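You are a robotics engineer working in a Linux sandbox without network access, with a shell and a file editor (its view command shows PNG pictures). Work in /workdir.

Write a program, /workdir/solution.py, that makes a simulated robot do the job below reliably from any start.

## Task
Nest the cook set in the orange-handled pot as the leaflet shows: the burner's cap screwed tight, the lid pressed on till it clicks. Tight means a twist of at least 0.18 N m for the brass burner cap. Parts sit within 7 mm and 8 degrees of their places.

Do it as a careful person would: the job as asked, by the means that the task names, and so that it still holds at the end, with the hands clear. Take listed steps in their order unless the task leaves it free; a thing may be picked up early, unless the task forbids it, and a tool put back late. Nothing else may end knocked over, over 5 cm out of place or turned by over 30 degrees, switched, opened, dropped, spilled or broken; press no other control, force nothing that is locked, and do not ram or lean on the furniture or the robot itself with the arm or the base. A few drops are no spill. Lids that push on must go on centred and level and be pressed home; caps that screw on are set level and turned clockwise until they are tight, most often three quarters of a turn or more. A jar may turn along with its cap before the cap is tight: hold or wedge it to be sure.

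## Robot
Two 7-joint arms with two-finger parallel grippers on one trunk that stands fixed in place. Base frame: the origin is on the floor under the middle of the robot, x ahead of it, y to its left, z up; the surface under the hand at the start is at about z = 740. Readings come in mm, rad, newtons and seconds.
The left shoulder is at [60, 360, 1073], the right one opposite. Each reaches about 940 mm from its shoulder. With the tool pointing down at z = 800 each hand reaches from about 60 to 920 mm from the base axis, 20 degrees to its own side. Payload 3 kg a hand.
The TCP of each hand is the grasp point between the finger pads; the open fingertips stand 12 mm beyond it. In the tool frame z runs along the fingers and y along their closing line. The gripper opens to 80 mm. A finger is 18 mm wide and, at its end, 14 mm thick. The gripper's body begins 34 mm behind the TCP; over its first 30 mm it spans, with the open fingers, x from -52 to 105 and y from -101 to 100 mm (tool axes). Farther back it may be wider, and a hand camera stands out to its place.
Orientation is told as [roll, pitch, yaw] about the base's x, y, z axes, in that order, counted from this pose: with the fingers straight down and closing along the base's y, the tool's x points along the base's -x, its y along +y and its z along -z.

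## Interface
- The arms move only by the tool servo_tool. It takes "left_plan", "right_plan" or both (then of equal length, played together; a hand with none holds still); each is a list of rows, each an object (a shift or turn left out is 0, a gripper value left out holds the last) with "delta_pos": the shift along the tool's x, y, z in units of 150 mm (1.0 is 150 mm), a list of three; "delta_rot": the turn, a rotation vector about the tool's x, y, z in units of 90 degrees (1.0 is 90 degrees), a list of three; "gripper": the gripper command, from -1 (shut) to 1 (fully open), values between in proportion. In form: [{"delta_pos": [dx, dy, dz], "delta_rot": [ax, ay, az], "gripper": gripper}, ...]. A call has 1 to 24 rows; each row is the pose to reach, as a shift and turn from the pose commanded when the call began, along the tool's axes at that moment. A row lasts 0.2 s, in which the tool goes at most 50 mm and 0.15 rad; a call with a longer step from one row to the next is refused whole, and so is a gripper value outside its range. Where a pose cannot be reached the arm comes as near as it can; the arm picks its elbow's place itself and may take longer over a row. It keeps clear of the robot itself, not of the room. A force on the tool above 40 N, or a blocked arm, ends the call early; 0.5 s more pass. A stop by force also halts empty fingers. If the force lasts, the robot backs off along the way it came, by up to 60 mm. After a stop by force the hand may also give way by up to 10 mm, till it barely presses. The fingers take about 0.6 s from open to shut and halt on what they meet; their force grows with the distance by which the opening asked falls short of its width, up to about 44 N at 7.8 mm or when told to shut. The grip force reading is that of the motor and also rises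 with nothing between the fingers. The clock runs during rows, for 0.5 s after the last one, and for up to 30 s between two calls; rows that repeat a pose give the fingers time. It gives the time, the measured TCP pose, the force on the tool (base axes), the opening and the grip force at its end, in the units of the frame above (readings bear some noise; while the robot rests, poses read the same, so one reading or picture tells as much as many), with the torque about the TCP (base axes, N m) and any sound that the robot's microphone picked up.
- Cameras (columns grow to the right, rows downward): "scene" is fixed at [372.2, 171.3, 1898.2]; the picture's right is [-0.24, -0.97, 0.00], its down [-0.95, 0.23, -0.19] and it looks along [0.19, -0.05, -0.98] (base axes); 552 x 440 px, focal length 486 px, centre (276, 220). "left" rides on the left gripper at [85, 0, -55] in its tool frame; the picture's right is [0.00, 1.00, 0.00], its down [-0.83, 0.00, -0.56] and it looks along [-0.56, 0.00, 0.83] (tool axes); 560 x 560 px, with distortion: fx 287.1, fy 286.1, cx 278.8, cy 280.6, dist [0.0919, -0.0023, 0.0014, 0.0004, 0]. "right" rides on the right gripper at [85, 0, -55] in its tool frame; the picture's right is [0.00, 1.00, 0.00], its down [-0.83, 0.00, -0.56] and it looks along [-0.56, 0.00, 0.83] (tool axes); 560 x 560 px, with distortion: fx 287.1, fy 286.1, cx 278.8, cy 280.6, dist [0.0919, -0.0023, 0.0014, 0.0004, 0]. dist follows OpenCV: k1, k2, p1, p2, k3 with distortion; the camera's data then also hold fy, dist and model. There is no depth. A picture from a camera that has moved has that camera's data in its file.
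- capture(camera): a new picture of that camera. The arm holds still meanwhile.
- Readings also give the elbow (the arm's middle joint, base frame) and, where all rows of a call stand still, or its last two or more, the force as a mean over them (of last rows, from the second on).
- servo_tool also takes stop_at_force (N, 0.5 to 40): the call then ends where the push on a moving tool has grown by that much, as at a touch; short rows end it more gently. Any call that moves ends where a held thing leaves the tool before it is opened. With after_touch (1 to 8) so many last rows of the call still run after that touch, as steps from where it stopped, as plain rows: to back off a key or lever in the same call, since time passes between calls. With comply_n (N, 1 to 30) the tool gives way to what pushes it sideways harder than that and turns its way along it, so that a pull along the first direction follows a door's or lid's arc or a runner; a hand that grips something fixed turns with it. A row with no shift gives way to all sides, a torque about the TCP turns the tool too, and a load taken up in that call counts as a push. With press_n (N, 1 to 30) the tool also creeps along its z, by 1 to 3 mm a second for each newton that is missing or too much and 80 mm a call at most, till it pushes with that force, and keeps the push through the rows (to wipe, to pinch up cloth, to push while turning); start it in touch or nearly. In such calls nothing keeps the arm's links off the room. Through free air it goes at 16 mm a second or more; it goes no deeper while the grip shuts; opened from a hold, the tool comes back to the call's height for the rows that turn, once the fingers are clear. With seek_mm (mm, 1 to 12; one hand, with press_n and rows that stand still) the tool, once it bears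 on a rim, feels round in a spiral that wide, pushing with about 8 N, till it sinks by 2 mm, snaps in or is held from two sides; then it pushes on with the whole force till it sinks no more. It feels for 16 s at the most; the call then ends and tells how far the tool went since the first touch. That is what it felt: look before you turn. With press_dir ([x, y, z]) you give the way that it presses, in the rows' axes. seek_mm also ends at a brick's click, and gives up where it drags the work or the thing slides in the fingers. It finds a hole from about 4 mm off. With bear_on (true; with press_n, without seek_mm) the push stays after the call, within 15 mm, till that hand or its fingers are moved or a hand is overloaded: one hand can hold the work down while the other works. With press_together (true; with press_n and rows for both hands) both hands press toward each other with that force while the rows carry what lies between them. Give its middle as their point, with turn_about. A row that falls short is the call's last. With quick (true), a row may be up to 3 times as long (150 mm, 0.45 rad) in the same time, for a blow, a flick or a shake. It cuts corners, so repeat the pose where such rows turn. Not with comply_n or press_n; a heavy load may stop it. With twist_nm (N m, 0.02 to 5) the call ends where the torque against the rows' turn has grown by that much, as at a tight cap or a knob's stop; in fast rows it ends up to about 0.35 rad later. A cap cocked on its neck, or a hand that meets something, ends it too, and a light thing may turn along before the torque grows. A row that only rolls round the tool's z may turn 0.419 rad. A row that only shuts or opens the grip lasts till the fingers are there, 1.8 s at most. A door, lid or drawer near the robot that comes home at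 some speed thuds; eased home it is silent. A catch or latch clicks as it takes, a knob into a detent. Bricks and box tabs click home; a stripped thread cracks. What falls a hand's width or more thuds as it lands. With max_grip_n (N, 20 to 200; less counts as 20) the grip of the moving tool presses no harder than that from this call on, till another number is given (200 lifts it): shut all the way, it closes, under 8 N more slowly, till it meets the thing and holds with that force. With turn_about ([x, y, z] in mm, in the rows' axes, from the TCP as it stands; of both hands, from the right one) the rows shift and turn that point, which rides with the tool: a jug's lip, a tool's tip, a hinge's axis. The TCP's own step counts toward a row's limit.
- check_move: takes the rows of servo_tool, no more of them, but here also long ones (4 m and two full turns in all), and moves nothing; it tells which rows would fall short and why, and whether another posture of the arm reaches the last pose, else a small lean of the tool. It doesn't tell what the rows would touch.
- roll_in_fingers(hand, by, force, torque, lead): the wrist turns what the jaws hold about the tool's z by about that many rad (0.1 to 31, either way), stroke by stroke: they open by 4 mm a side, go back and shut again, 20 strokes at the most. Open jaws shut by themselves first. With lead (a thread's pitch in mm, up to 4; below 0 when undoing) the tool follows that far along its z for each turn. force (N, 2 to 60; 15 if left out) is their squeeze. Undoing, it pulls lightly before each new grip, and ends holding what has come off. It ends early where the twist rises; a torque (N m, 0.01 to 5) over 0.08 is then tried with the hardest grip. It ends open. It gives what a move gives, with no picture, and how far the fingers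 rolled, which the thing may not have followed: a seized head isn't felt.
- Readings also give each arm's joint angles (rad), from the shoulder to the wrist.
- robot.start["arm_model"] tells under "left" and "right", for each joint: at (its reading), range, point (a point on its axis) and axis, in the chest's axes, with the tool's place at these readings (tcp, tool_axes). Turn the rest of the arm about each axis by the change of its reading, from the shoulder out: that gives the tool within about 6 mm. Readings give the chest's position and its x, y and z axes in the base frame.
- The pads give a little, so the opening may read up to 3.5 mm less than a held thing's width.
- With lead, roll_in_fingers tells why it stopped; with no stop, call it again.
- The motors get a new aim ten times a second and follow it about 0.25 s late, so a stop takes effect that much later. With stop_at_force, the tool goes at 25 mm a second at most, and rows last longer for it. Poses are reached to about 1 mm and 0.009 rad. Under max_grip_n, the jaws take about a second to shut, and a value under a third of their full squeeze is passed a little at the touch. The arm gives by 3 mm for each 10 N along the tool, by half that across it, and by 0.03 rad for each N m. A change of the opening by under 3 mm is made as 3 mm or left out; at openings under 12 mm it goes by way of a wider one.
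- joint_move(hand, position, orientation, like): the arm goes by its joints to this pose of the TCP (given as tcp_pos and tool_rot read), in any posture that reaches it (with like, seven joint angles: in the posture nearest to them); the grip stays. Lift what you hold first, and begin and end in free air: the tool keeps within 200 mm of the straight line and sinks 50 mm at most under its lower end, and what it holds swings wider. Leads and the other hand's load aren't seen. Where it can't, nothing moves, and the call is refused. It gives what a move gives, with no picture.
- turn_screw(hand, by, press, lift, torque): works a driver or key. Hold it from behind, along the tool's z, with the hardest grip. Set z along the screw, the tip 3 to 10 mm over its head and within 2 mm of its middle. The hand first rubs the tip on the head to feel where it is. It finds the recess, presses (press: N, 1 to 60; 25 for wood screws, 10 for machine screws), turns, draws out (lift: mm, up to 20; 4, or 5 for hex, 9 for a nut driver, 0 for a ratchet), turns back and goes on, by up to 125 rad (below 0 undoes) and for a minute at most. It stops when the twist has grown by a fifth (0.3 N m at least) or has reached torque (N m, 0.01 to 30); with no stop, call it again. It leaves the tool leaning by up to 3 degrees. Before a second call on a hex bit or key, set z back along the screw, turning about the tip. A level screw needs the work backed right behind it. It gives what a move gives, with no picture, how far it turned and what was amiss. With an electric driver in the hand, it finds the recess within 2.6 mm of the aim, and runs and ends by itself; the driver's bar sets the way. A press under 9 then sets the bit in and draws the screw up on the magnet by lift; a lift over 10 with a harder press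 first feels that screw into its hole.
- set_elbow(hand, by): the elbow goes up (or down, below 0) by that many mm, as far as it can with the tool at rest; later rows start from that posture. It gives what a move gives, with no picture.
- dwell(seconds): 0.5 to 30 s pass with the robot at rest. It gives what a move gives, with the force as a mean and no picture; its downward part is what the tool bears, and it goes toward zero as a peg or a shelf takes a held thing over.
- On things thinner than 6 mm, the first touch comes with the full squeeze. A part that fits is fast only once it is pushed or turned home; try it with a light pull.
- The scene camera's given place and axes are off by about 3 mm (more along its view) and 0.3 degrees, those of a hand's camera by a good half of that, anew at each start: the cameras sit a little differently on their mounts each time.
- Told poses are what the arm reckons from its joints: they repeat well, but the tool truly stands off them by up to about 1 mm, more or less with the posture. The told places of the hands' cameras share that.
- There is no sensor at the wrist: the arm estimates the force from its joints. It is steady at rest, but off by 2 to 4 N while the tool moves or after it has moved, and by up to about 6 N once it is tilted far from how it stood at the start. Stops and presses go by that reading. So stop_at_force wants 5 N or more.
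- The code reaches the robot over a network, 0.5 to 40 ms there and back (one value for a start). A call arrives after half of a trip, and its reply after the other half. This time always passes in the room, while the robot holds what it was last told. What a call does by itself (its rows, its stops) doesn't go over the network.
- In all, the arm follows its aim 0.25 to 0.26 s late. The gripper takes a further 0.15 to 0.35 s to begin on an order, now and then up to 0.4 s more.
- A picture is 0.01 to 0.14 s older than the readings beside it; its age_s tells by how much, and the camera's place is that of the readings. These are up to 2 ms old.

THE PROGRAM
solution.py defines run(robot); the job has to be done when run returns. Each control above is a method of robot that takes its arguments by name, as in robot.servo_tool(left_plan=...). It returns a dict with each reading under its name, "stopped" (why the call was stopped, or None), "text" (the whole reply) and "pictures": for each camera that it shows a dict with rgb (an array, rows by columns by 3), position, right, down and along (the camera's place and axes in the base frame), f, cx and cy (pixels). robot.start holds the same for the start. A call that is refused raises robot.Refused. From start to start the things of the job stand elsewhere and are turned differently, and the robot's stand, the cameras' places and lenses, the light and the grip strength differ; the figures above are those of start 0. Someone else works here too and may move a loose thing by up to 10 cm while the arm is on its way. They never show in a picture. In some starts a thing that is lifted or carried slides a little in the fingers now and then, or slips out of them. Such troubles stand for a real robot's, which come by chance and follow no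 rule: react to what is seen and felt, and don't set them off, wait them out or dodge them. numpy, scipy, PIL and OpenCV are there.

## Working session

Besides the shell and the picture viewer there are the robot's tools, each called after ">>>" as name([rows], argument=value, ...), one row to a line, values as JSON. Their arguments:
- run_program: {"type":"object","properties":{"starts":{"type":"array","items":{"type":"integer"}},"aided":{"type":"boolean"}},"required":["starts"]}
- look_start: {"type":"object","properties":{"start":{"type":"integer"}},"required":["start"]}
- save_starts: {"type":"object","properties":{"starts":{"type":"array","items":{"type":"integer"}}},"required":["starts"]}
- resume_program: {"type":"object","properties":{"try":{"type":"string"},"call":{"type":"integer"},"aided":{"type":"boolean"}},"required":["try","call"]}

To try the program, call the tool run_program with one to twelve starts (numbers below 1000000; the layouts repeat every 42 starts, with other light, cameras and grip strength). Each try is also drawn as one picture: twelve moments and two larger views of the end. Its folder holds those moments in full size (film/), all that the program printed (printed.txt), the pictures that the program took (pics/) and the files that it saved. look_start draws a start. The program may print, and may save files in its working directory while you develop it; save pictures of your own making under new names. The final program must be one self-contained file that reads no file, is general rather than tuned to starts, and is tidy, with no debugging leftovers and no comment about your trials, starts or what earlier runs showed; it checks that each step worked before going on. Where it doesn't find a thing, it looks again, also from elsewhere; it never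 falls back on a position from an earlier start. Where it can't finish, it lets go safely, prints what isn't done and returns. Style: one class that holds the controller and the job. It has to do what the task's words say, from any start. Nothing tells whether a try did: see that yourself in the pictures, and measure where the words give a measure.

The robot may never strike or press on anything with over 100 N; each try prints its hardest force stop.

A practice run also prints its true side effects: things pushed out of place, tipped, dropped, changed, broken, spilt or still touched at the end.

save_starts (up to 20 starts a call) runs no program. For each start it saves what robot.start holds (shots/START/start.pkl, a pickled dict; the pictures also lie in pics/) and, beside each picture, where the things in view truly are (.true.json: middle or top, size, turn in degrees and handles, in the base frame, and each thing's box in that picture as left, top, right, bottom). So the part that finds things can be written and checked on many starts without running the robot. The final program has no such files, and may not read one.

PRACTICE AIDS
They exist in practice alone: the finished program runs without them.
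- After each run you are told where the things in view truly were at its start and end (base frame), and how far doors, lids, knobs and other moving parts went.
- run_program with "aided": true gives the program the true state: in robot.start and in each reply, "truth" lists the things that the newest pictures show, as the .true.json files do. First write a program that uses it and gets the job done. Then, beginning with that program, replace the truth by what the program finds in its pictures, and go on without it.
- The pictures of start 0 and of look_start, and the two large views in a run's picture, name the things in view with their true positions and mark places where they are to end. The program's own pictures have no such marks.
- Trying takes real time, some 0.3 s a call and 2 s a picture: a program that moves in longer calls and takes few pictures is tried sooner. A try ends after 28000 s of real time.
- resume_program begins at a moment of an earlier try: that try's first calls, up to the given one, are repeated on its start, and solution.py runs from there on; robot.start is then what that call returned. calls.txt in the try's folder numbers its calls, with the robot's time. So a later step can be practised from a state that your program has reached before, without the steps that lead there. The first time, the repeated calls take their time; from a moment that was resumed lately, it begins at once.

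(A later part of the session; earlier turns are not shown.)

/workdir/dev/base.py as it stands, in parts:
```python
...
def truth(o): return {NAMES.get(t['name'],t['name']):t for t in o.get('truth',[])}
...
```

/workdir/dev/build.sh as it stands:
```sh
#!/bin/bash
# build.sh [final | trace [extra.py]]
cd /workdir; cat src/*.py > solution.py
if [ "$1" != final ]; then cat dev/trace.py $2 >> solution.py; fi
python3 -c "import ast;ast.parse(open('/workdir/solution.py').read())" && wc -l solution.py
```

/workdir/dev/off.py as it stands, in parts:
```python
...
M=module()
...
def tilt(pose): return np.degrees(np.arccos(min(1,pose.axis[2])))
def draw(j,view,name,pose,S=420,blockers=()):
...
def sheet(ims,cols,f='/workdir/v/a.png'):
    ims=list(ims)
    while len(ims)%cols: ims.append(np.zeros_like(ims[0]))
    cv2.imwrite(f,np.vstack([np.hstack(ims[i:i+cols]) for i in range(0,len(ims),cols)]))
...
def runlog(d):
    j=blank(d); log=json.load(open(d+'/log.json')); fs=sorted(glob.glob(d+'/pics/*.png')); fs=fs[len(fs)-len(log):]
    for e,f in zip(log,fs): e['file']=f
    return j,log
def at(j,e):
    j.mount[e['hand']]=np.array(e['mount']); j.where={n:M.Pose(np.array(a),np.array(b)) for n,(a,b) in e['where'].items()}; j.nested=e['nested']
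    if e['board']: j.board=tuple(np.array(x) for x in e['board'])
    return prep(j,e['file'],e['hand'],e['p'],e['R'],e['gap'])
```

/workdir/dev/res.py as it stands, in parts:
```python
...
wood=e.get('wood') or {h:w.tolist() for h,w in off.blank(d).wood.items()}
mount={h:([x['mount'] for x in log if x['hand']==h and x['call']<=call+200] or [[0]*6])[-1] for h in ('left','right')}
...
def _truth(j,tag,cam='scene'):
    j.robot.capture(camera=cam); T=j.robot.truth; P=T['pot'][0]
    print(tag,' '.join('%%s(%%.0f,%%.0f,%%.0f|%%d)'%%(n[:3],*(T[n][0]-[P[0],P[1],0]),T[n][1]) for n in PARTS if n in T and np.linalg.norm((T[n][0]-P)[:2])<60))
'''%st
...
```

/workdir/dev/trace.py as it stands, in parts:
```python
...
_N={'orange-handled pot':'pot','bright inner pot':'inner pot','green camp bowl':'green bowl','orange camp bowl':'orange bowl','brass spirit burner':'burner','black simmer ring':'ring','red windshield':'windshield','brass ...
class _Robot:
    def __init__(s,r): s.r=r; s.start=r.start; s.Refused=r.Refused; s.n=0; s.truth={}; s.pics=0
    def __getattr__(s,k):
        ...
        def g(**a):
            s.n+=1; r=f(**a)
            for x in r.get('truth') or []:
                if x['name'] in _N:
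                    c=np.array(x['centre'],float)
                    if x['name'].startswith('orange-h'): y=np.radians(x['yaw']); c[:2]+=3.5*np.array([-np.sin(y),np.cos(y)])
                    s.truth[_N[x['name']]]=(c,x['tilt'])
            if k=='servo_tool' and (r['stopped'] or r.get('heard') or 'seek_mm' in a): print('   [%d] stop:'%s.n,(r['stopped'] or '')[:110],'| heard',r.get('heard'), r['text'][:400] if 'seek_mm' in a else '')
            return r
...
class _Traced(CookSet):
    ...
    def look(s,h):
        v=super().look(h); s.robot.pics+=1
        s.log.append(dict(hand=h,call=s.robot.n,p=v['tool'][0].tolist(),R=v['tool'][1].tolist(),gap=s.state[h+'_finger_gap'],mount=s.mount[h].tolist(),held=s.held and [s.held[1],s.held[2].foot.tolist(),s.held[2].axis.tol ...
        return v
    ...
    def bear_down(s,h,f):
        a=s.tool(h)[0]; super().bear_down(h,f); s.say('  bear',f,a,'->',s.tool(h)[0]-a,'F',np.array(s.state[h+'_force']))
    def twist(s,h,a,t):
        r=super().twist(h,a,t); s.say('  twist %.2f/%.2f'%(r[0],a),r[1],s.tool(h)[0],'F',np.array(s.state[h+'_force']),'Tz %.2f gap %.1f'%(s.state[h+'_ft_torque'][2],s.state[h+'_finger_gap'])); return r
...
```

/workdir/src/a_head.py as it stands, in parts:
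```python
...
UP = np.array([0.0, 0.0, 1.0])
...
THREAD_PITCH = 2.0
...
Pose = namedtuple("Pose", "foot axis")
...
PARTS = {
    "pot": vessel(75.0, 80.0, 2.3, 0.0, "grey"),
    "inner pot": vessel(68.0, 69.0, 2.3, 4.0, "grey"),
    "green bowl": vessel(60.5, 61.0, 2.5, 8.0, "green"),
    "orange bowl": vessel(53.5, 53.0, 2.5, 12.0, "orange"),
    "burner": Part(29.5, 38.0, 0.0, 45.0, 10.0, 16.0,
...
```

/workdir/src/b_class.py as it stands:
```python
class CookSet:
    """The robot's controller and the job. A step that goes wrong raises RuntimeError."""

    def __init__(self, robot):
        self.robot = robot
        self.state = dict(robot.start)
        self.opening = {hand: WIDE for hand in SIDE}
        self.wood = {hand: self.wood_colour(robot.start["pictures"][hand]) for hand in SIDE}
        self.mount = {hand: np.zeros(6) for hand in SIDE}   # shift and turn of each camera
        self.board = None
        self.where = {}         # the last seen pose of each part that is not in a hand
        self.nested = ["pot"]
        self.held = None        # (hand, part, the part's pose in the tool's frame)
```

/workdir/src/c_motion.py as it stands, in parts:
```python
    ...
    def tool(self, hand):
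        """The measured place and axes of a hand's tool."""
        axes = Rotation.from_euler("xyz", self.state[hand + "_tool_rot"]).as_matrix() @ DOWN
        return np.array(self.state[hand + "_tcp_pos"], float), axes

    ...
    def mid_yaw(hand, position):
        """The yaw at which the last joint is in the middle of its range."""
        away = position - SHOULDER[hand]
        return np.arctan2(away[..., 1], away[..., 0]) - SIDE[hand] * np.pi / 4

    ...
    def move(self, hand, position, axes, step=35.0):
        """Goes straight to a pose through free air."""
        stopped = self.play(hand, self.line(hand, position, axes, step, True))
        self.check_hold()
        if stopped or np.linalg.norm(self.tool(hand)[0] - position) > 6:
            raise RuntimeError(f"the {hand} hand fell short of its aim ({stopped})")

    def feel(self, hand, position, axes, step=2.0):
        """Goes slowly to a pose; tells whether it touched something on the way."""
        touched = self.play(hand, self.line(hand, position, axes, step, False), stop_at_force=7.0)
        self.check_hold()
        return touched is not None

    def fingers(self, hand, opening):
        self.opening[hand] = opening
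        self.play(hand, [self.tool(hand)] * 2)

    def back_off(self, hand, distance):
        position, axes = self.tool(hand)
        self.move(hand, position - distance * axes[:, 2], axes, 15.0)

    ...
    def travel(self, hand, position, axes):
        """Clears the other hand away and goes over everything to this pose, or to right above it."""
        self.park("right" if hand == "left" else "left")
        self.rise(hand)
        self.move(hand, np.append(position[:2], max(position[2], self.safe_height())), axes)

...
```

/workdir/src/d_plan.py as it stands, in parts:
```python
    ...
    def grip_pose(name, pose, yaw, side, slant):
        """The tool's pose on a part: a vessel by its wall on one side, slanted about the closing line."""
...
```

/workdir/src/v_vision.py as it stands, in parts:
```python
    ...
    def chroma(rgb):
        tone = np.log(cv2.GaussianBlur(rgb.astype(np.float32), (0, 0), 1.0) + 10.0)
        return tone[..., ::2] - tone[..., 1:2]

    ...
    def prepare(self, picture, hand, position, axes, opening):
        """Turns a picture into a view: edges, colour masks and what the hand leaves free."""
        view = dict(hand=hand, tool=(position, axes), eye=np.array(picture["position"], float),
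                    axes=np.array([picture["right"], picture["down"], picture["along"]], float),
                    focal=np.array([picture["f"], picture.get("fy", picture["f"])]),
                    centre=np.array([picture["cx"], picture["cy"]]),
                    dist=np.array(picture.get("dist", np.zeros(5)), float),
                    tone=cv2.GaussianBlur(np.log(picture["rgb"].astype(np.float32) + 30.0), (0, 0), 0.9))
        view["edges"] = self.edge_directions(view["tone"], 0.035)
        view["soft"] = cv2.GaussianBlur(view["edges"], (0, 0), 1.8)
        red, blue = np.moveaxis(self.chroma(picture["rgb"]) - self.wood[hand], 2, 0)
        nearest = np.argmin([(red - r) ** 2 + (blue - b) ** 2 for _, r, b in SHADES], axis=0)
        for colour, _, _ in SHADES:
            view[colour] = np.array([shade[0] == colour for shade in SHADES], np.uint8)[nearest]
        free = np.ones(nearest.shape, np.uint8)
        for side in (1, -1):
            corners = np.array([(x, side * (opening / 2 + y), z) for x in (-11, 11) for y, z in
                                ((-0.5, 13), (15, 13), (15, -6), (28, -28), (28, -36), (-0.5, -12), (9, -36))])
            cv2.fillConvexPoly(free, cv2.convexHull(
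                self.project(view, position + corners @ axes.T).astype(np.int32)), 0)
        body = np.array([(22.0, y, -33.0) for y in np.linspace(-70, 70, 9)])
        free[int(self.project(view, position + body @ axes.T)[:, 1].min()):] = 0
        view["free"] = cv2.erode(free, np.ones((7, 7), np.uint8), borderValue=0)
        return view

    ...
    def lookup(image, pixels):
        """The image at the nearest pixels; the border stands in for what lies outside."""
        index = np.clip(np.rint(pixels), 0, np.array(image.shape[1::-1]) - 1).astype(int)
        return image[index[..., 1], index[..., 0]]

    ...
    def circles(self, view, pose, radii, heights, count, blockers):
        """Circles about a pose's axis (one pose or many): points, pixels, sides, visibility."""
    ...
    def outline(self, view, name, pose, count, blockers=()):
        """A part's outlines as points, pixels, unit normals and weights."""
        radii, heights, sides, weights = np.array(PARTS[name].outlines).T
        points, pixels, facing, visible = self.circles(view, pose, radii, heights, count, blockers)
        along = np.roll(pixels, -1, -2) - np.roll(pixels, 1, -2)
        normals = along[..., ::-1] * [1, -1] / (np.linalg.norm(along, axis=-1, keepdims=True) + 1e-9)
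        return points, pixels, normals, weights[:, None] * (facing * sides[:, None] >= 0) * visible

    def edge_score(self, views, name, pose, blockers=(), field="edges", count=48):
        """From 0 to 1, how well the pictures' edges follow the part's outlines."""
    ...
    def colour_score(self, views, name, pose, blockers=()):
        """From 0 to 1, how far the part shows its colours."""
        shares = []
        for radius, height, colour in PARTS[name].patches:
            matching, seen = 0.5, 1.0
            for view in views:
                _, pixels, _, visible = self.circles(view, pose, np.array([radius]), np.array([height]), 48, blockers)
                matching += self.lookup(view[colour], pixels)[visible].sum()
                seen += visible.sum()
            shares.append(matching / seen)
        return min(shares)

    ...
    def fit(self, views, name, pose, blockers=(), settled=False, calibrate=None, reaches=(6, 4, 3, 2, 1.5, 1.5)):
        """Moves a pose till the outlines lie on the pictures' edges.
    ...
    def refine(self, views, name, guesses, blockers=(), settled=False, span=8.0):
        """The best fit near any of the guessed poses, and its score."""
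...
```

>>> resume_program(try="019_start32", call=306, aided=true)

```text
start 32: the program ran to its end; ended at 606 s after 5 calls; force stops 0; side effects: cook shield is still touched; picture: runs/020_start32/film.png
truly, at the start (base frame, mm): orange-handled pot middle [635.0, -10.0, 795.0], turned -90.0 degrees; bright inner pot middle [573.0, 189.0, 790.0], turned -23.0 degrees; green camp bowl middle [553.0, -182.0, 786.0], turned -74.0 degrees; orange camp bowl middle [703.0, 364.0, 782.0], turned 149.0 degrees; brass spirit burner middle [786.0, 29.0, 774.0], turned 161.0 degrees; black simmer ring middle [783.0, 158.0, 761.0], turned 160.0 degrees; red windshield middle [550.0, 367.0, 779.0], turned 78.0 degrees; brass burner cap middle [734.0, -217.0, 761.0], turned 44.0 degrees; cook set lid middle [785.0, -388.0, 769.0], turned 167.0 degrees; cook set board middle [668.0, -10.0, 747.0], turned -90.0 degrees
truly, at the end (base frame, mm): orange-handled pot middle [637.0, -17.0, 795.0], turned -100.0 degrees; bright inner pot middle [638.0, -17.0, 793.0], turned -36.0 degrees; green camp bowl middle [638.0, -16.0, 793.0], turned -76.0 degrees; orange camp bowl middle [640.0, -16.0, 793.0], turned 106.0 degrees; brass spirit burner middle [644.0, -21.0, 790.0], turned 69.0 degrees; black simmer ring middle [644.0, -22.0, 809.0], turned 139.0 degrees; red windshield middle [641.0, -17.0, 836.0], turned 49.0 degrees; brass burner cap middle [644.0, -21.0, 807.0], turned 63.0 degrees; cook set lid middle [785.0, -388.0, 769.0], turned 167.0 degrees; cook set board middle [668.0, -10.0, 747.0], turned -90.0 degrees; cook set leaflet middle [942.0, -6.0, 873.0], turned -91.0 degrees; green hiking shorts middle [529.0, -692.0, 773.0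], its own corners (two of the hem, then the upper outer ends) [[482.0, -682.0, 741.0], [487.0, -799.0, 741.0], [596.0, -814.0, 745.0], [622.0, -665.0, 743.0]], the middle of its top edge [551.0, -769.0, 741.0], 19% lying open
[308 600s]  load windshield was [ 0.1 44.6 50.8] t0.3 now [-0.5 43.4 49.9] t0.9 sc 0.78 gap 2.2 err [-1.  -0.5  1.2] T0
[308 600s]  aim [639.7 -16.5 771. ] t0.0 pot [639.8 -17.7 755. ] t0.0 sc 0.88 tcp [596.4 -25.2 820.2]
over pot(0,0,795|0) inn(-2,1,793|0) gre(-2,2,793|0) ora(-3,3,793|0) bur(1,-2,790|0) cap(1,-2,807|0) rin(1,-2,809|0) win(1,2,886|1)
   [311] stop: stopped in row 20 (left hand): the force on the tool changed by as much as was asked; the commanded pose now l | heard None 
Traceback (most recent call last):
  File "solution.py", line 1100, in run
    try: _body(j)
         ~~~~~^^^
  File "solution.py", line 1110, in _body
    j.lower_vessel(hand,name,position,axes); _truth(j,'lowered'); _truth(j,'lowered',hand)
    ~~~~~~~~~~~~~~^^^^^^^^^^^^^^^^^^^^^^^^^
  File "solution.py", line 843, in lower_vessel
    raise RuntimeError(f"the {name} caught on a rim")
RuntimeError: the windshield caught on a rim

END calls 311 pics 1 clock 606 cpu 1
```

```bash
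cd /workdir && python3 - <<'E'
import sys; sys.path.insert(0,'dev')
from off import *
j,log=runlog('runs/019_start32')
ims=[]
for i in (63,64,65,66):
    e=log[i]; v=at(j,e)
    if e['held']:
        p,R=v['tool']; pose=M.Pose(p+R@np.array(e['held'][1]),R@np.array(e['held'][2]))
    else: pose=j.where['windshield']
    ims.append(draw(j,v,'windshield',pose,S=600))
sheet(ims,2)
E
```

```text
(no output)
```

View /workdir/v/a.png

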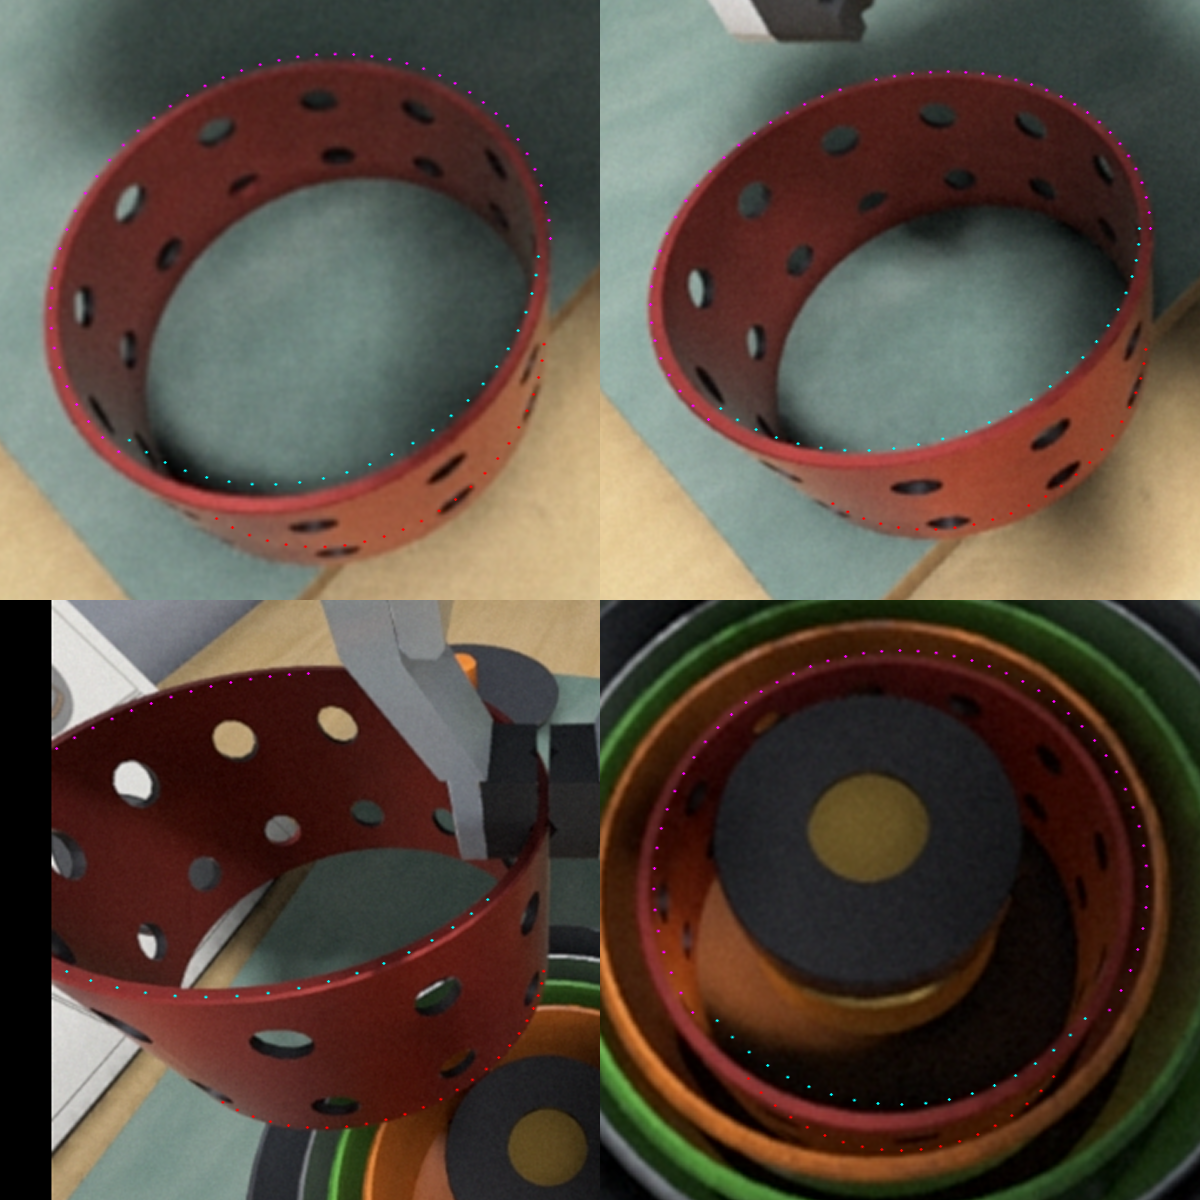

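```bash
cd /workdir
python3 - <<'E'
import sys; sys.path.insert(0,'dev')
from off import *
j,log=runlog('runs/019_start10')
ims=[]
for i,e in enumerate(log):
    if 140<e['call']<152 or 168<=e['call']<172:
        print(i,e['call'],e['hand'],e['truth']['burner'],e['where'].get('burner'))
        v=at(j,e)
        if 'burner' in j.where:
            pose,s=j.refine([v],'burner',[j.where['burner']],settled=True,span=10.0)
            print(pose,s,j.colour_score([v],'burner',pose),j.edge_score([v],'burner',pose), j.wood)
            ims.append(draw(j,v,'burner',pose,S=500)); 
            ims.append(cv2.resize(v['rgb'][:,:,::-1],(500,500)))
            px=j.circles(v,pose,np.array([19.]),np.array([38.]),24,())[1][0].astype(int)
            print((j.chroma(v['rgb'])-j.wood[e['hand']])[px[:,1],px[:,0]].T, v['rgb'][px[:,1],px[:,0]].T)
sheet(ims,2)
E
```

```text
38 141 right [[517.0, 49.0, 882.0], 0] None
39 149 right [[512.0, 12.0, 775.0], 0] [[512.7420407892118, 11.12571360830531, 756.0000000000081], [0.0, 0.0, 1.0]]
Pose(foot=array([512.53,  12.1 , 756.  ]), axis=array([0., 0., 1.])) 0.2466782020931367 0.030612244897959183 0.9424654678025084 {'left': array([ 0.16, -0.27], dtype=float32), 'right': array([ 0.15, -0.26], dtype=float32)}
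[[-0.15 -0.14 -0.14 -0.14 -0.15 -0.15 -0.15 -0.15 -0.15 -0.15 -0.13 -0.11 -0.1  -0.11 -0.13 -0.14 -0.15 -0.15 -0.15 -0.15 -0.15 -0.15 -0.14 -0.15]
 [ 0.26  0.26  0.26  0.26  0.26  0.24  0.21  0.1   0.07  0.03 -0.08 -0.13 -0.14 -0.11 -0.06 -0.03  0.08  0.19  0.23  0.26  0.26  0.26  0.26  0.26]] [[240 241 240 241 241 242 242 241 241 241 242 240 239 242 242 240 240 240 240 239 238 241 239 238]
 [239 240 239 240 241 242 242 242 241 241 237 231 227 233 237 237 240 240 240 239 238 240 239 238]
 [240 240 239 241 241 237 228 203 196 187 165 152 146 157 169 174 198 222 233 239 238 241 239 239]]
48 169 right [[512.0, 12.0, 775.0], 0] [[513.5479161300822, 13.438639289257285, 753.156983820518], [0.0041873793780227205, -0.03516291925837351, 0.9993728208047153]]
Pose(foot=array([511.96,  14.72, 753.16]), axis=array([ 0.  , -0.04,  1.  ])) 0.2015545167412489 0.01020408163265306 0.9136306978679308 {'left': array([ 0.16, -0.27], dtype=float32), 'right': array([ 0.15, -0.26], dtype=float32)}
[[-0.15 -0.14 -0.14 -0.14 -0.14 -0.14 -0.15 -0.15 -0.15 -0.15 -0.15 -0.15 -0.14 -0.15 -0.14 -0.15 -0.14 -0.15 -0.15 -0.15 -0.15 -0.15 -0.15 -0.14]
 [ 0.26  0.26  0.26  0.26  0.26  0.26  0.26  0.26  0.26  0.22  0.16  0.18  0.19  0.17  0.16  0.14  0.17  0.21  0.24  0.26  0.26  0.26  0.26  0.26]] [[247 247 241 248 248 247 247 249 248 249 249 249 249 249 249 248 248 248 246 247 247 248 248 248]
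 [247 244 239 247 248 247 247 249 248 248 248 249 249 249 248 248 248 248 247 247 247 248 248 247]
 [247 243 237 246 248 247 247 249 249 238 225 229 232 226 223 217 226 236 241 246 248 248 249 246]]
```

View /workdir/v/a.png

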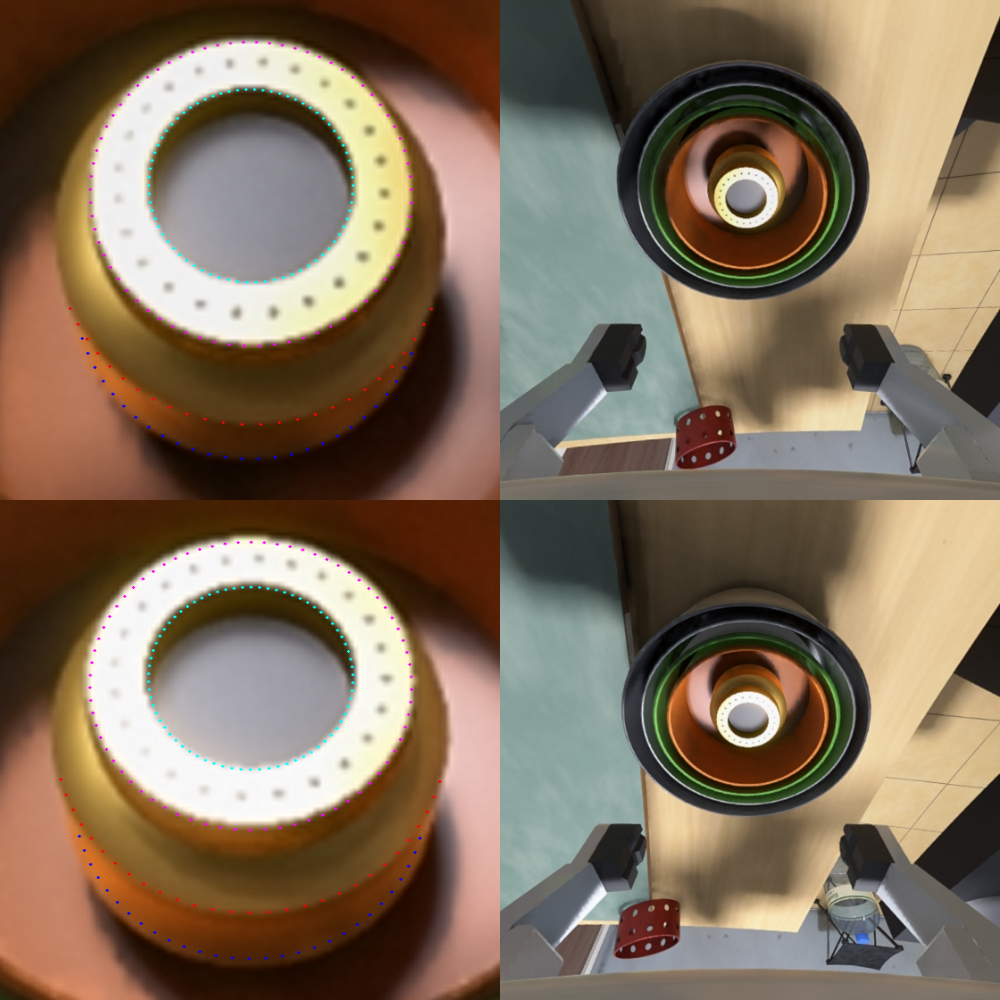

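```bash
cd /workdir && python3 - <<'E'
import re
p='src/v_vision.py'; s=open(p).read()
s=s.replace('''        free = np.ones(nearest.shape, np.uint8)
''','''        view["glare"] = picture["rgb"][..., :2].min(2) > 210
        free = np.ones(nearest.shape, np.uint8)
''')
s=s.replace('''        """From 0 to 1, how far the part shows its colours."""''','''        """From 0 to 1, how far the part shows its colours where there is no glare."""''')
s=s.replace('''                matching += self.lookup(view[colour], pixels)[visible].sum()
''','''                visible &= ~self.lookup(view["glare"], pixels)
                matching += self.lookup(view[colour], pixels)[visible].sum()
''')
open(p,'w').write(s)
p='dev/trace.py'; s=open(p).read()
s=s.replace("s.truth={};","s.truth={}; s.yaw={};").replace("s.truth[_N[x['name']]]=(c,x['tilt'])","s.truth[_N[x['name']]]=(c,x['tilt']); s.yaw[_N[x['name']]]=x['yaw']")
s=s.replace("mount=s.mount[h].tolist(),","mount=s.mount[h].tolist(),mounts={k:m.tolist() for k,m in s.mount.items()},wood={k:np.array(m).tolist() for k,m in s.wood.items()},")
open(p,'w').write(s)
p='dev/res.py'; s=open(p).read()
s=s.replace("if n in T and np.linalg.norm((T[n][0]-P)[:2])<60))","if n in T and np.linalg.norm((T[n][0]-P)[:2])<60),'yaw',[j.robot.yaw.get(n) for n in ('orange bowl','burner','cap')])")
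open(p,'w').write(s)
E
cat > dev/b2.py <<'E'
def _body(j):
    hand='left'; part=PARTS['cap']; axis=UP
    centre=j.where['pot'].foot.copy()
    yaw=j.mid_yaw(hand,centre)+2.5
    turned=0
    for force,angle in ((3,5.0),(6,5.0),(6,5.0),(6,5.0),(18,1.5),(18,1.5)):
        h=max(50-THREAD_PITCH*turned/6.283,45)
        position,axes=j.grip_pose('cap',Pose(centre+h*UP,UP),yaw,1,0.0)
        j.opening[hand]=60
        if turned==0: j.travel(hand,position,axes)
        j.move(hand,position+20*UP,axes); j.feel(hand,position,axes,3.0)
        print('before',j.tool(hand)[0],j.state[hand+'_force'])
        j.fingers(hand,0.0)
        print('closed',j.tool(hand)[0],j.state[hand+'_force'],j.state[hand+'_gripper_force'],j.state[hand+'_finger_gap'],j.state[hand+'_ft_torque']); _truth(j,'gripped',hand)
        j.bear_down(hand,force)
        n=2 if angle>2 else 3
        for k in range(n):
            j.twist(hand,angle/n,5.0); _truth(j,'   tw',hand)
        turned+=angle
        j.bear_down(hand,-force)
        j.fingers(hand,60); j.back_off(hand,20); _truth(j,'stroke',hand)
E
python3 dev/res.py 019_start10 242 dev/b2.py
```

```text
1128 solution.py
```

>>> resume_program(try="019_start10", call=242, aided=true)

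```text
start 10: the program ran to its end; ended at 601 s after 92 calls; force stops 0; side effects: none; picture: runs/021_start10/film.png
truly, at the start (base frame, mm): orange-handled pot middle [579.0, 10.0, 791.0], turned 160.0 degrees; bright inner pot middle [658.0, 204.0, 790.0], turned 102.0 degrees; green camp bowl middle [712.0, -183.0, 786.0], turned -175.0 degrees; orange camp bowl middle [916.0, 345.0, 782.0], turned -173.0 degrees; brass spirit burner middle [747.0, -1.0, 774.0], turned 47.0 degrees; black simmer ring middle [844.0, 151.0, 761.0], turned -150.0 degrees; red windshield middle [618.0, 427.0, 774.0], turned 25.0 degrees; brass burner cap middle [846.0, 3.0, 761.0], turned 5.0 degrees; cook set lid middle [701.0, -382.0, 769.0], turned 10.0 degrees
truly, at the end (base frame, mm): orange-handled pot middle [514.0, 14.0, 780.0], turned 170.0 degrees; bright inner pot middle [513.0, 11.0, 778.0], turned 83.0 degrees; green camp bowl middle [515.0, 12.0, 778.0], turned -161.0 degrees; orange camp bowl middle [516.0, 12.0, 778.0], turned 141.0 degrees; brass spirit burner middle [513.0, 10.0, 775.0], turned -1.0 degrees; black simmer ring middle [844.0, 151.0, 761.0], turned -150.0 degrees; red windshield middle [618.0, 427.0, 774.0], turned 25.0 degrees; brass burner cap middle [513.0, 10.0, 792.0], turned -167.0 degrees; cook set lid middle [701.0, -382.0, 769.0], turned 10.0 degrees; cook set board middle [757.0, 12.0, 747.0], turned -92.0 degrees
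8|0) gre(2,1,778|0) ora(3,1,778|0) bur(1,-2,775|0) cap(1,-2,792|0) yaw [145.0, 164.0, 4.0]
before [514.3   9.9 801.1] [-0.1, -0.9, -2.1]
closed [514.2   9.9 801.2] [-0.1, -0.9, -2.1] 25.5 53.5 [0.19, -0.09, 0.14]
gripped pot(0,0,780|0) inn(-0,0,778|0) gre(2,1,778|0) ora(3,1,778|0) bur(-0,-2,775|0) cap(-0,-2,792|0) yaw [145.0, 164.0, 4.0]
[309 575s]   bear 18 [514.2   9.9 801.2] -> [ 0.   0.1 -0.6] F [-0.4 -1.2 11.7]
[310 576s]   twist 0.50/0.50 False [514.2   9.7 800.2] F [-1.6  0.  11.7] Tz 0.02 gap 53.5
   tw pot(0,0,780|0) inn(-0,0,778|0) gre(2,1,778|0) ora(3,1,778|0) bur(-0,-2,774|0) cap(-0,-2,791|0) yaw [144.0, 142.0, -24.0]
[312 577s]   twist 0.50/0.50 False [514.1   9.8 800.2] F [-0.5  0.9 11. ] Tz 0.14 gap 53.5
   tw pot(0,0,780|0) inn(-0,0,778|0) gre(2,1,778|0) ora(3,1,778|0) bur(-0,-1,774|0) cap(-0,-1,791|0) yaw [144.0, 114.0, -53.0]
[314 579s]   twist 0.50/0.50 False [514.1  10.  800.1] F [-0.1 -0.1 12.6] Tz 0.01 gap 53.5
   tw pot(0,0,780|0) inn(-0,0,778|0) gre(2,1,778|0) ora(3,1,778|0) bur(-0,-1,774|0) cap(-0,-1,791|0) yaw [143.0, 85.0, -82.0]
[316 581s]   bear -18 [514.1  10.  800.1] -> [ 0.1 -0.4  0.6] F [-0.6  0.2 -1.5]
stroke pot(0,0,780|0) inn(-0,0,778|0) gre(2,1,778|0) ora(3,1,778|0) bur(-0,-2,775|0) cap(-0,-2,792|0) yaw [143.0, 85.0, -82.0]
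before [514.8  10.  801.6] [1.0, 0.1, -1.8]
closed [515.    9.9 801.7] [1.2, 0.7, 1.2] 26.6 53.5 [0.1, 0.13, -0.04]
gripped pot(0,0,780|0) inn(-0,0,778|0) gre(2,1,778|0) ora(4,0,778|0) bur(1,-2,775|0) cap(1,-2,792|0) yaw [143.0, 85.0, -82.0]
[324 592s]   bear 18 [515.    9.9 801.7] -> [ 0.2  0.3 -1.3] F [ 1.2  0.3 14. ]
[325 594s]   twist 0.49/0.50 False [514.7  10.  800.2] F [-0.4 -0.8 13.4] Tz 0.05 gap 53.5
   tw pot(0,0,780|0) inn(-0,0,778|0) gre(2,1,778|0) ora(4,1,778|0) bur(-0,-2,774|0) cap(-0,-2,791|0) yaw [142.0, 57.0, -110.0]
[327 595s]   twist 0.50/0.50 False [514.9  10.2 800.2] F [ 1.   0.3 12.3] Tz -0.01 gap 53.5
   tw pot(0,0,780|0) inn(-0,0,778|0) gre(2,1,778|0) ora(4,1,778|0) bur(-0,-1,774|0) cap(-0,-1,791|0) yaw [141.0, 28.0, -138.0]
[329 596s]   twist 0.50/0.50 False [514.9  10.  800.1] F [-0.6 -0.4 12.5] Tz 0.07 gap 53.5
   tw pot(0,0,780|0) inn(-0,0,778|0) gre(2,1,778|0) ora(3,1,778|0) bur(-0,-1,774|0) cap(-0,-1,791|0) yaw [141.0, 0.0, -167.0]
[331 598s]   bear -18 [514.9  10.  800.1] -> [0.  0.  0.7] F [-0.2 -1.1 -1.1]
stroke pot(0,0,780|0) inn(-0,0,778|0) gre(2,1,778|0) ora(3,1,778|0) bur(-0,-1,775|0) cap(-0,-1,792|0) yaw [141.0, -1.0, -167.0]
END calls 334 pics 0 clock 601 cpu 2
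```

```bash
cd /workdir && cut -c1-170 runs/021_start10/printed.txt | head -48
```

```text
before [513.6   9.7 806.5] [-0.4, 0.9, -1.1]
closed [513.6   9.7 806.5] [-0.5, 0.9, -1.5] 26.0 53.3 [-0.03, -0.01, 0.04]
gripped pot(0,0,780|0) inn(-1,0,778|0) gre(1,1,778|0) ora(-0,0,778|0) bur(-0,-1,775|0) cap(-0,-1,797|0) yaw [151.0, 76.0, 70.0]
[249 459s]   bear 3 [513.6   9.7 806.5] -> [ 0.  -0.1 -0.2] F [-0.4  1.   0.9]
[250 463s]   twist 2.50/2.50 False [514.3   9.7 805.7] F [ 0.  -1.2  1.5] Tz 0.04 gap 53.3
   tw pot(0,0,780|0) inn(-1,0,778|0) gre(1,1,778|0) ora(-0,0,778|0) bur(-0,-2,775|0) cap(-0,-2,796|0) yaw [151.0, 25.0, -73.0]
[252 467s]   twist 2.50/2.50 False [513.6   9.6 804.9] F [-0.4  0.2  3.9] Tz -0.07 gap 53.3
   tw pot(0,0,780|0) inn(-0,0,778|0) gre(1,1,778|0) ora(1,0,778|0) bur(-1,-2,775|0) cap(-1,-2,795|0) yaw [150.0, -9.0, 144.0]
[254 468s]   bear -3 [513.6   9.6 804.9] -> [0.7 0.1 0.3] F [-1.1 -0.8 -1.4]
stroke pot(0,0,780|0) inn(-0,0,778|0) gre(1,1,778|0) ora(1,0,778|0) bur(-0,-1,775|0) cap(-0,-1,795|0) yaw [150.0, -8.0, 144.0]
before [514.2   9.9 805. ] [0.0, 0.7, -2.0]
closed [514.2   9.9 805. ] [-0.1, 0.6, -2.0] 26.3 53.3 [-0.07, -0.03, 0.11]
gripped pot(0,0,780|0) inn(-0,0,778|0) gre(1,1,778|0) ora(1,0,778|0) bur(-0,-2,775|0) cap(-0,-2,795|0) yaw [150.0, -8.0, 144.0]
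[264 488s]   bear 6 [514.2   9.9 805. ] -> [-0.3  0.2 -0.2] F [0.8 1.1 4.2]
[265 492s]   twist 2.50/2.50 False [513.9   9.4 803.7] F [-1.1 -0.9  4.4] Tz 0.14 gap 53.3
   tw pot(0,0,780|0) inn(-0,0,778|0) gre(1,1,778|0) ora(2,1,778|0) bur(-0,-1,775|0) cap(-0,-1,794|0) yaw [149.0, -13.0, 1.0]
[267 496s]   twist 2.51/2.50 False [514.1  10.1 802.6] F [-0.6  1.7  3.3] Tz 0.15 gap 53.3
   tw pot(0,0,780|0) inn(-0,0,778|0) gre(1,1,778|0) ora(2,1,778|0) bur(1,-2,775|0) cap(1,-2,794|0) yaw [148.0, -16.0, -143.0]
[269 497s]   bear -6 [514.1  10.1 802.6] -> [ 0.  -0.1  0.2] F [ 0.1  0.3 -1.7]
stroke pot(0,0,780|0) inn(-0,0,778|0) gre(1,1,778|0) ora(2,1,778|0) bur(1,-2,775|0) cap(1,-2,794|0) yaw [148.0, -16.0, -143.0]
before [514.5   9.7 803.3] [0.1, 1.0, -0.5]
closed [514.4   9.7 803.4] [0.1, 1.0, -0.8] 26.4 53.3 [0.01, 0.01, 0.02]
gripped pot(0,0,780|0) inn(-0,0,778|0) gre(1,1,778|0) ora(2,1,778|0) bur(1,-2,775|0) cap(1,-2,794|0) yaw [148.0, -16.0, -143.0]
[279 516s]   bear 6 [514.4   9.7 803.4] -> [-0.5  0.6 -0.3] F [0.5 1.2 2. ]
[280 520s]   twist 2.50/2.50 False [514.2  10.5 802.1] F [0.9 1.6 6.5] Tz -0.05 gap 53.3
   tw pot(0,0,780|0) inn(-0,0,778|0) gre(1,1,778|0) ora(2,1,778|0) bur(-0,0,775|0) cap(-0,0,793|0) yaw [147.0, -31.0, 74.0]
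[282 524s]   twist 2.50/2.50 False [513.7  10.4 801.2] F [-0.8  2.   2.6] Tz 0.18 gap 53.3
   tw pot(0,0,780|0) inn(-0,0,778|0) gre(1,0,778|0) ora(2,0,778|0) bur(-0,-1,775|0) cap(-0,-1,792|0) yaw [147.0, -42.0, -69.0]
[284 526s]   bear -6 [513.7  10.4 801.2] -> [0.1 0.  0.2] F [-0.5  2.3 -1.5]
stroke pot(0,0,780|0) inn(-0,0,778|0) gre(1,0,778|0) ora(2,0,778|0) bur(-0,-1,775|0) cap(-0,-1,792|0) yaw [147.0, -42.0, -69.0]
before [513.8  10.2 801.1] [1.0, -0.1, -0.9]
closed [513.7  10.1 801.4] [1.0, -0.3, -1.0] 26.0 53.5 [0.08, 0.01, 0.06]
gripped pot(0,0,780|0) inn(-0,0,778|0) gre(1,0,778|0) ora(2,0,778|0) bur(-0,-1,775|0) cap(-0,-1,792|0) yaw [147.0, -42.0, -69.0]
[294 545s]   bear 6 [513.7  10.1 801.4] -> [ 0.1  0.3 -0.2] F [ 0.9 -0.9  2.5]
[295 549s]   twist 2.50/2.50 False [513.7  10.2 800.6] F [-0.8 -0.1  1.9] Tz -0.06 gap 53.5
   tw pot(0,0,780|0) inn(-0,0,778|0) gre(2,1,778|0) ora(2,0,778|0) bur(-0,-1,775|0) cap(-0,-1,792|0) yaw [146.0, -69.0, 147.0]
[297 553s]   twist 2.50/2.50 False [513.7   9.9 800.3] F [-0.2 -1.6  6.3] Tz 0.00 gap 53.5
   tw pot(0,0,780|0) inn(-0,0,778|0) gre(2,1,778|0) ora(3,1,778|0) bur(-0,-2,775|0) cap(-0,-2,791|0) yaw [145.0, 164.0, 4.0]
[299 555s]   bear -6 [513.7   9.9 800.3] -> [0.3 0.  0.1] F [-0.3 -0.3  2.3]
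stroke pot(0,0,780|0) inn(-0,0,778|0) gre(2,1,778|0) ora(3,1,778|0) bur(1,-2,775|0) cap(1,-2,792|0) yaw [145.0, 164.0, 4.0]
before [514.3   9.9 801.1] [-0.1, -0.9, -2.1]
closed [514.2   9.9 801.2] [-0.1, -0.9, -2.1] 25.5 53.5 [0.19, -0.09, 0.14]
gripped pot(0,0,780|0) inn(-0,0,778|0) gre(2,1,778|0) ora(3,1,778|0) bur(-0,-2,775|0) cap(-0,-2,792|0) yaw [145.0, 164.0, 4.0]
[309 575s]   bear 18 [514.2   9.9 801.2] -> [ 0.   0.1 -0.6] F [-0.4 -1.2 11.7]
[310 576s]   twist 0.50/0.50 False [514.2   9.7 800.2] F [-1.6  0.  11.7] Tz 0.02 gap 53.5
   tw pot(0,0,780|0) inn(-0,0,778|0) gre(2,1,778|0) ora(3,1,778|0) bur(-0,-2,774|0) cap(-0,-2,791|0) yaw [144.0, 142.0, -24.0]
[312 577s]   twist 0.50/0.50 False [514.1   9.8 800.2] F [-0.5  0.9 11. ] Tz 0.14 gap 53.5
   tw pot(0,0,780|0) inn(-0,0,778|0) gre(2,1,778|0) ora(3,1,778|0) bur(-0,-1,774|0) cap(-0,-1,791|0) yaw [144.0, 114.0, -53.0]
```

```bash
cd /workdir
cat > dev/t12.py <<'E'
import sys; sys.path.insert(0,'dev')
from off import *
for d in sys.argv[1:]:
  j,log=runlog('runs/'+d)
  for i,e in enumerate(log):
    if e['held'] or 'pot' not in e['where']: continue
    P=np.array(e['where']['pot'][0]); R=np.array(e['R'])
    if np.linalg.norm(np.array(e['p'])-(P+[0,0,170]-15*R[:,0]))>6: continue
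    v=at(j,e); out=[]
    for n,(c,t) in e['truth'].items():
        if n in j.where and np.linalg.norm(np.array(c)[:2]-P[:2])<15:
            if n in('burner','cap') and any(k in j.where and np.linalg.norm(j.where[k].foot[:2]-P[:2])<15 for k in (('cap','ring') if n=='burner' else ('ring',))): continue
            g=M.Pose(np.append(j.where[n].foot[:2],c[2]-M.PARTS[n].height/2),M.UP)
            a,s=j.refine([v],n,[g],settled=True,span=6.0); b=j.fit([v],n,a)
            out.append('%s %.2f e(%.1f,%.1f) dz%.1f t%.1f'%(n[:3],s,*(centre(n,a)-c)[:2],(centre(n,b)-centre(n,a))[2],tilt(b)))
    print(e['call'],e['hand'][0],' | '.join(out))
E
python3 dev/t12.py 019_start32 019_start10
```

```text
20 r pot 0.60 e(1.8,2.4) dz3.6 t1.8
55 r pot 0.63 e(1.8,2.4) dz3.5 t2.6
71 r pot 0.71 e(-1.2,1.5) dz3.0 t1.9
74 l pot 0.79 e(-0.8,-1.5) dz0.3 t1.7
84 r pot 0.74 e(0.0,0.5) dz2.6 t0.9
109 l pot 0.86 e(-0.6,0.3) dz-0.4 t0.5 | inn 0.93 e(0.2,0.8) dz0.7 t1.5
127 r pot 0.92 e(-0.8,-2.0) dz-1.3 t0.7 | inn 0.20 e(-0.0,-0.5) dz0.6 t0.4 | gre 0.87 e(-1.4,-1.6) dz-0.1 t1.2
144 l pot 0.92 e(-0.2,-1.7) dz-1.2 t0.3 | inn 0.39 e(0.5,1.0) dz0.7 t0.8 | gre 0.90 e(0.7,0.2) dz0.4 t0.5 | ora 0.93 e(0.2,0.2) dz3.7 t0.1
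177 l pot 0.91 e(-0.8,-1.7) dz-1.1 t0.7 | inn 0.39 e(0.8,0.9) dz0.9 t0.8 | gre 0.84 e(1.4,-0.8) dz-0.4 t2.5 | ora 0.86 e(1.6,-0.8) dz-0.3 t2.5 | bur 0.92 e(0.5,-0.4) dz1.8 t0.8
196 r pot 0.91 e(-1.0,-1.4) dz-0.5 t1.1 | inn 0.48 e(-0.5,-0.6) dz0.5 t0.4 | gre 0.73 e(-1.3,-0.8) dz0.8 t0.6 | ora 0.91 e(-0.9,-0.8) dz1.7 t2.2 | cap 0.87 e(-0.5,-0.7) dz0.8 t2.4
198 r pot 0.93 e(0.2,0.4) dz-1.2 t0.3 | inn 0.48 e(-0.2,-0.5) dz0.5 t0.3 | gre 0.77 e(-1.0,-0.9) dz0.8 t0.2 | ora 0.92 e(-0.5,-0.8) dz1.6 t2.2 | cap 0.85 e(-0.1,-0.6) dz1.1 t2.3
276 r pot 0.93 e(-0.1,0.3) dz-1.0 t0.6 | inn 0.47 e(-1.0,-0.1) dz0.8 t0.6 | gre 0.79 e(-0.7,0.8) dz0.4 t2.1 | ora 0.89 e(-0.8,-0.4) dz2.2 t4.1 | cap 0.88 e(-0.4,0.3) dz1.8 t3.0
296 l pot 0.90 e(-0.2,-1.7) dz-0.9 t0.0 | inn 0.27 e(-0.3,0.1) dz1.0 t0.8 | gre 0.90 e(0.4,0.6) dz0.7 t0.5 | ora 0.87 e(-1.5,-1.0) dz0.2 t3.5 | rin 0.89 e(-0.4,-1.3) dz0.6 t0.8
313 l pot 0.91 e(-0.6,-1.4) dz-1.1 t0.4 | inn 0.20 e(-0.2,-0.5) dz1.8 t1.6 | gre 0.91 e(-1.7,-0.4) dz0.1 t2.5 | ora 0.91 e(-1.9,0.1) dz-0.1 t2.7 | rin 0.90 e(-0.1,-0.8) dz0.7 t1.8 | win 0.91 e(-0.0,-0.5) dz0.2 t0.1
336 r pot 0.38 e(-2.5,-1.5) dz5.1 t1.1 | inn 0.19 e(-5.2,-6.4) dz1.9 t5.5 | gre 0.01 e(-7.2,-8.3) dz0.3 t1.2 | ora 0.01 e(0.6,-7.9) dz-0.2 t1.7 | rin 0.23 e(0.3,7.5) dz1.5 t4.9 | win 0.02 e(3.8,-1.9) dz-0.4 t1.0 | lid 0.85 e(-0.7,-0.1) dz-0.2 t0.5
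21 l pot 0.47 e(2.9,-0.1) dz-0.9 t5.3
38 l pot 0.82 e(-0.3,1.5) dz-1.0 t0.8
40 l pot 0.82 e(-0.2,0.1) dz-1.1 t1.0
50 r pot 0.91 e(0.7,-2.9) dz-1.1 t0.8
77 l pot 0.87 e(0.5,1.1) dz-0.6 t0.7 | inn 0.94 e(0.8,1.2) dz0.1 t1.3
96 r pot 0.91 e(0.2,-0.4) dz-1.0 t0.5 | inn 0.20 e(0.3,0.4) dz1.1 t0.2 | gre 0.86 e(1.2,-1.1) dz-0.7 t1.7
130 l pot 0.89 e(1.3,-0.9) dz-2.2 t0.8 | inn 0.19 e(0.4,-1.0) dz0.6 t1.5 | gre 0.88 e(2.3,0.5) dz-0.9 t2.4 | ora 0.94 e(1.2,0.3) dz3.1 t0.3
149 r pot 0.89 e(0.3,-0.2) dz-0.8 t0.6 | inn 0.20 e(0.4,0.7) dz1.1 t0.3 | gre 0.88 e(0.5,-0.3) dz-3.4 t2.1 | ora 0.88 e(-0.9,-1.1) dz1.4 t2.2 | bur 0.34 e(0.5,0.1) dz0.5 t0.4
206 l pot 0.87 e(0.4,1.0) dz-0.8 t0.6 | inn 0.44 e(0.6,1.1) dz1.1 t1.4 | gre 0.89 e(-0.6,0.5) dz-0.9 t2.3 | ora 0.94 e(-0.0,0.8) dz3.0 t0.4 | bur 0.88 e(0.2,0.1) dz-0.1 t1.4
240 l pot 0.91 e(0.8,-0.7) dz-2.2 t0.7 | inn 0.48 e(0.7,1.4) dz0.6 t1.3 | gre 0.89 e(-1.5,0.3) dz-0.7 t2.5 | ora 0.89 e(-0.8,0.7) dz-0.2 t2.4 | cap 0.86 e(0.5,0.8) dz-1.4 t2.7
242 l pot 0.89 e(0.3,0.9) dz-0.7 t0.6 | inn 0.40 e(0.6,1.0) dz1.2 t1.3 | gre 0.89 e(-1.5,0.4) dz-1.0 t2.8 | ora 0.94 e(0.5,1.0) dz3.1 t0.4 | cap 0.86 e(0.2,0.7) dz-1.4 t2.9
309 l pot 0.87 e(0.6,0.9) dz-0.7 t0.8 | inn 0.40 e(0.2,0.5) dz0.9 t1.3 | gre 0.91 e(0.7,0.6) dz2.4 t0.3 | ora 0.92 e(-0.2,0.9) dz2.4 t1.0 | cap 0.91 e(-0.4,0.4) dz0.5 t1.7
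342 l pot 0.86 e(0.3,1.5) dz-1.0 t0.7 | inn 0.36 e(0.8,1.3) dz1.2 t1.5 | gre 0.90 e(1.9,1.6) dz-0.2 t0.7 | ora 0.86 e(-0.2,1.2) dz-1.5 t3.8 | rin 0.90 e(0.5,0.1) dz-0.4 t1.3
360 l pot 0.87 e(0.2,1.3) dz-0.7 t0.7 | inn 0.43 e(0.5,1.0) dz1.0 t1.5 | gre 0.91 e(1.7,1.2) dz-0.1 t1.7 | ora 0.91 e(-0.3,1.3) dz-0.5 t2.5 | rin 0.90 e(0.3,-0.2) dz-0.6 t2.0 | win 0.89 e(0.3,-0.1) dz-0.4 t0.5
383 r pot 0.59 e(-0.5,0.3) dz4.5 t0.1 | inn 0.17 e(-5.6,-5.2) dz2.6 t4.5 | gre 0.01 e(6.2,-6.5) dz-0.8 t1.1 | ora 0.01 e(10.6,6.4) dz1.2 t2.4 | rin 0.27 e(7.3,7.7) dz1.7 t2.5 | win 0.01 e(-4.9,2.1) dz-0.8 t1.4 | lid 0.88 e(0.8,-0.1) dz-1.4 t0.6
```

```bash
cd /workdir && python3 - <<'E'
import sys; sys.path.insert(0,'dev')
from off import *
j,log=runlog('runs/019_start32')
e=[x for x in log if x['call']==177][0]; v=at(j,e)
a,s=j.refine([v],'orange bowl',[j.where['orange bowl']],settled=True,span=6.0)
p,s=j.refine([v],'pot',[j.where['pot']],settled=True,span=6.0)
im=v['rgb'][:,:,::-1].copy()
px=j.outline(v,'pot',p,72)[1].reshape(-1,2); lo=px.min(0)-8; k=1150/(px.max(0)+8-lo).max()
Mx=np.array([[k,0,-k*lo[0]],[0,k,-k*lo[1]]]); im=cv2.warpAffine(im,Mx,(1150,1150),flags=cv2.INTER_CUBIC)
im=(255*(im/255.)**0.7).astype(np.uint8)
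for n in ('pot','inner pot','green bowl','orange bowl'):
    q,s=j.refine([v],n,[j.where[n]],settled=True,span=6.0)
    _,px,_,w=j.outline(v,n,q,48)
    for i in range(2):
        for (x,y),ww in zip(px[i]@Mx[:,:2].T+Mx[:,2],w[i]):
            if ww>0: cv2.circle(im,(int(x*16),int(y*16)),30,[(255,0,255),(255,255,0)][i],-1,cv2.LINE_AA,4)
cv2.imwrite('v/a.png',im)
E
```

```text
(no output)
```

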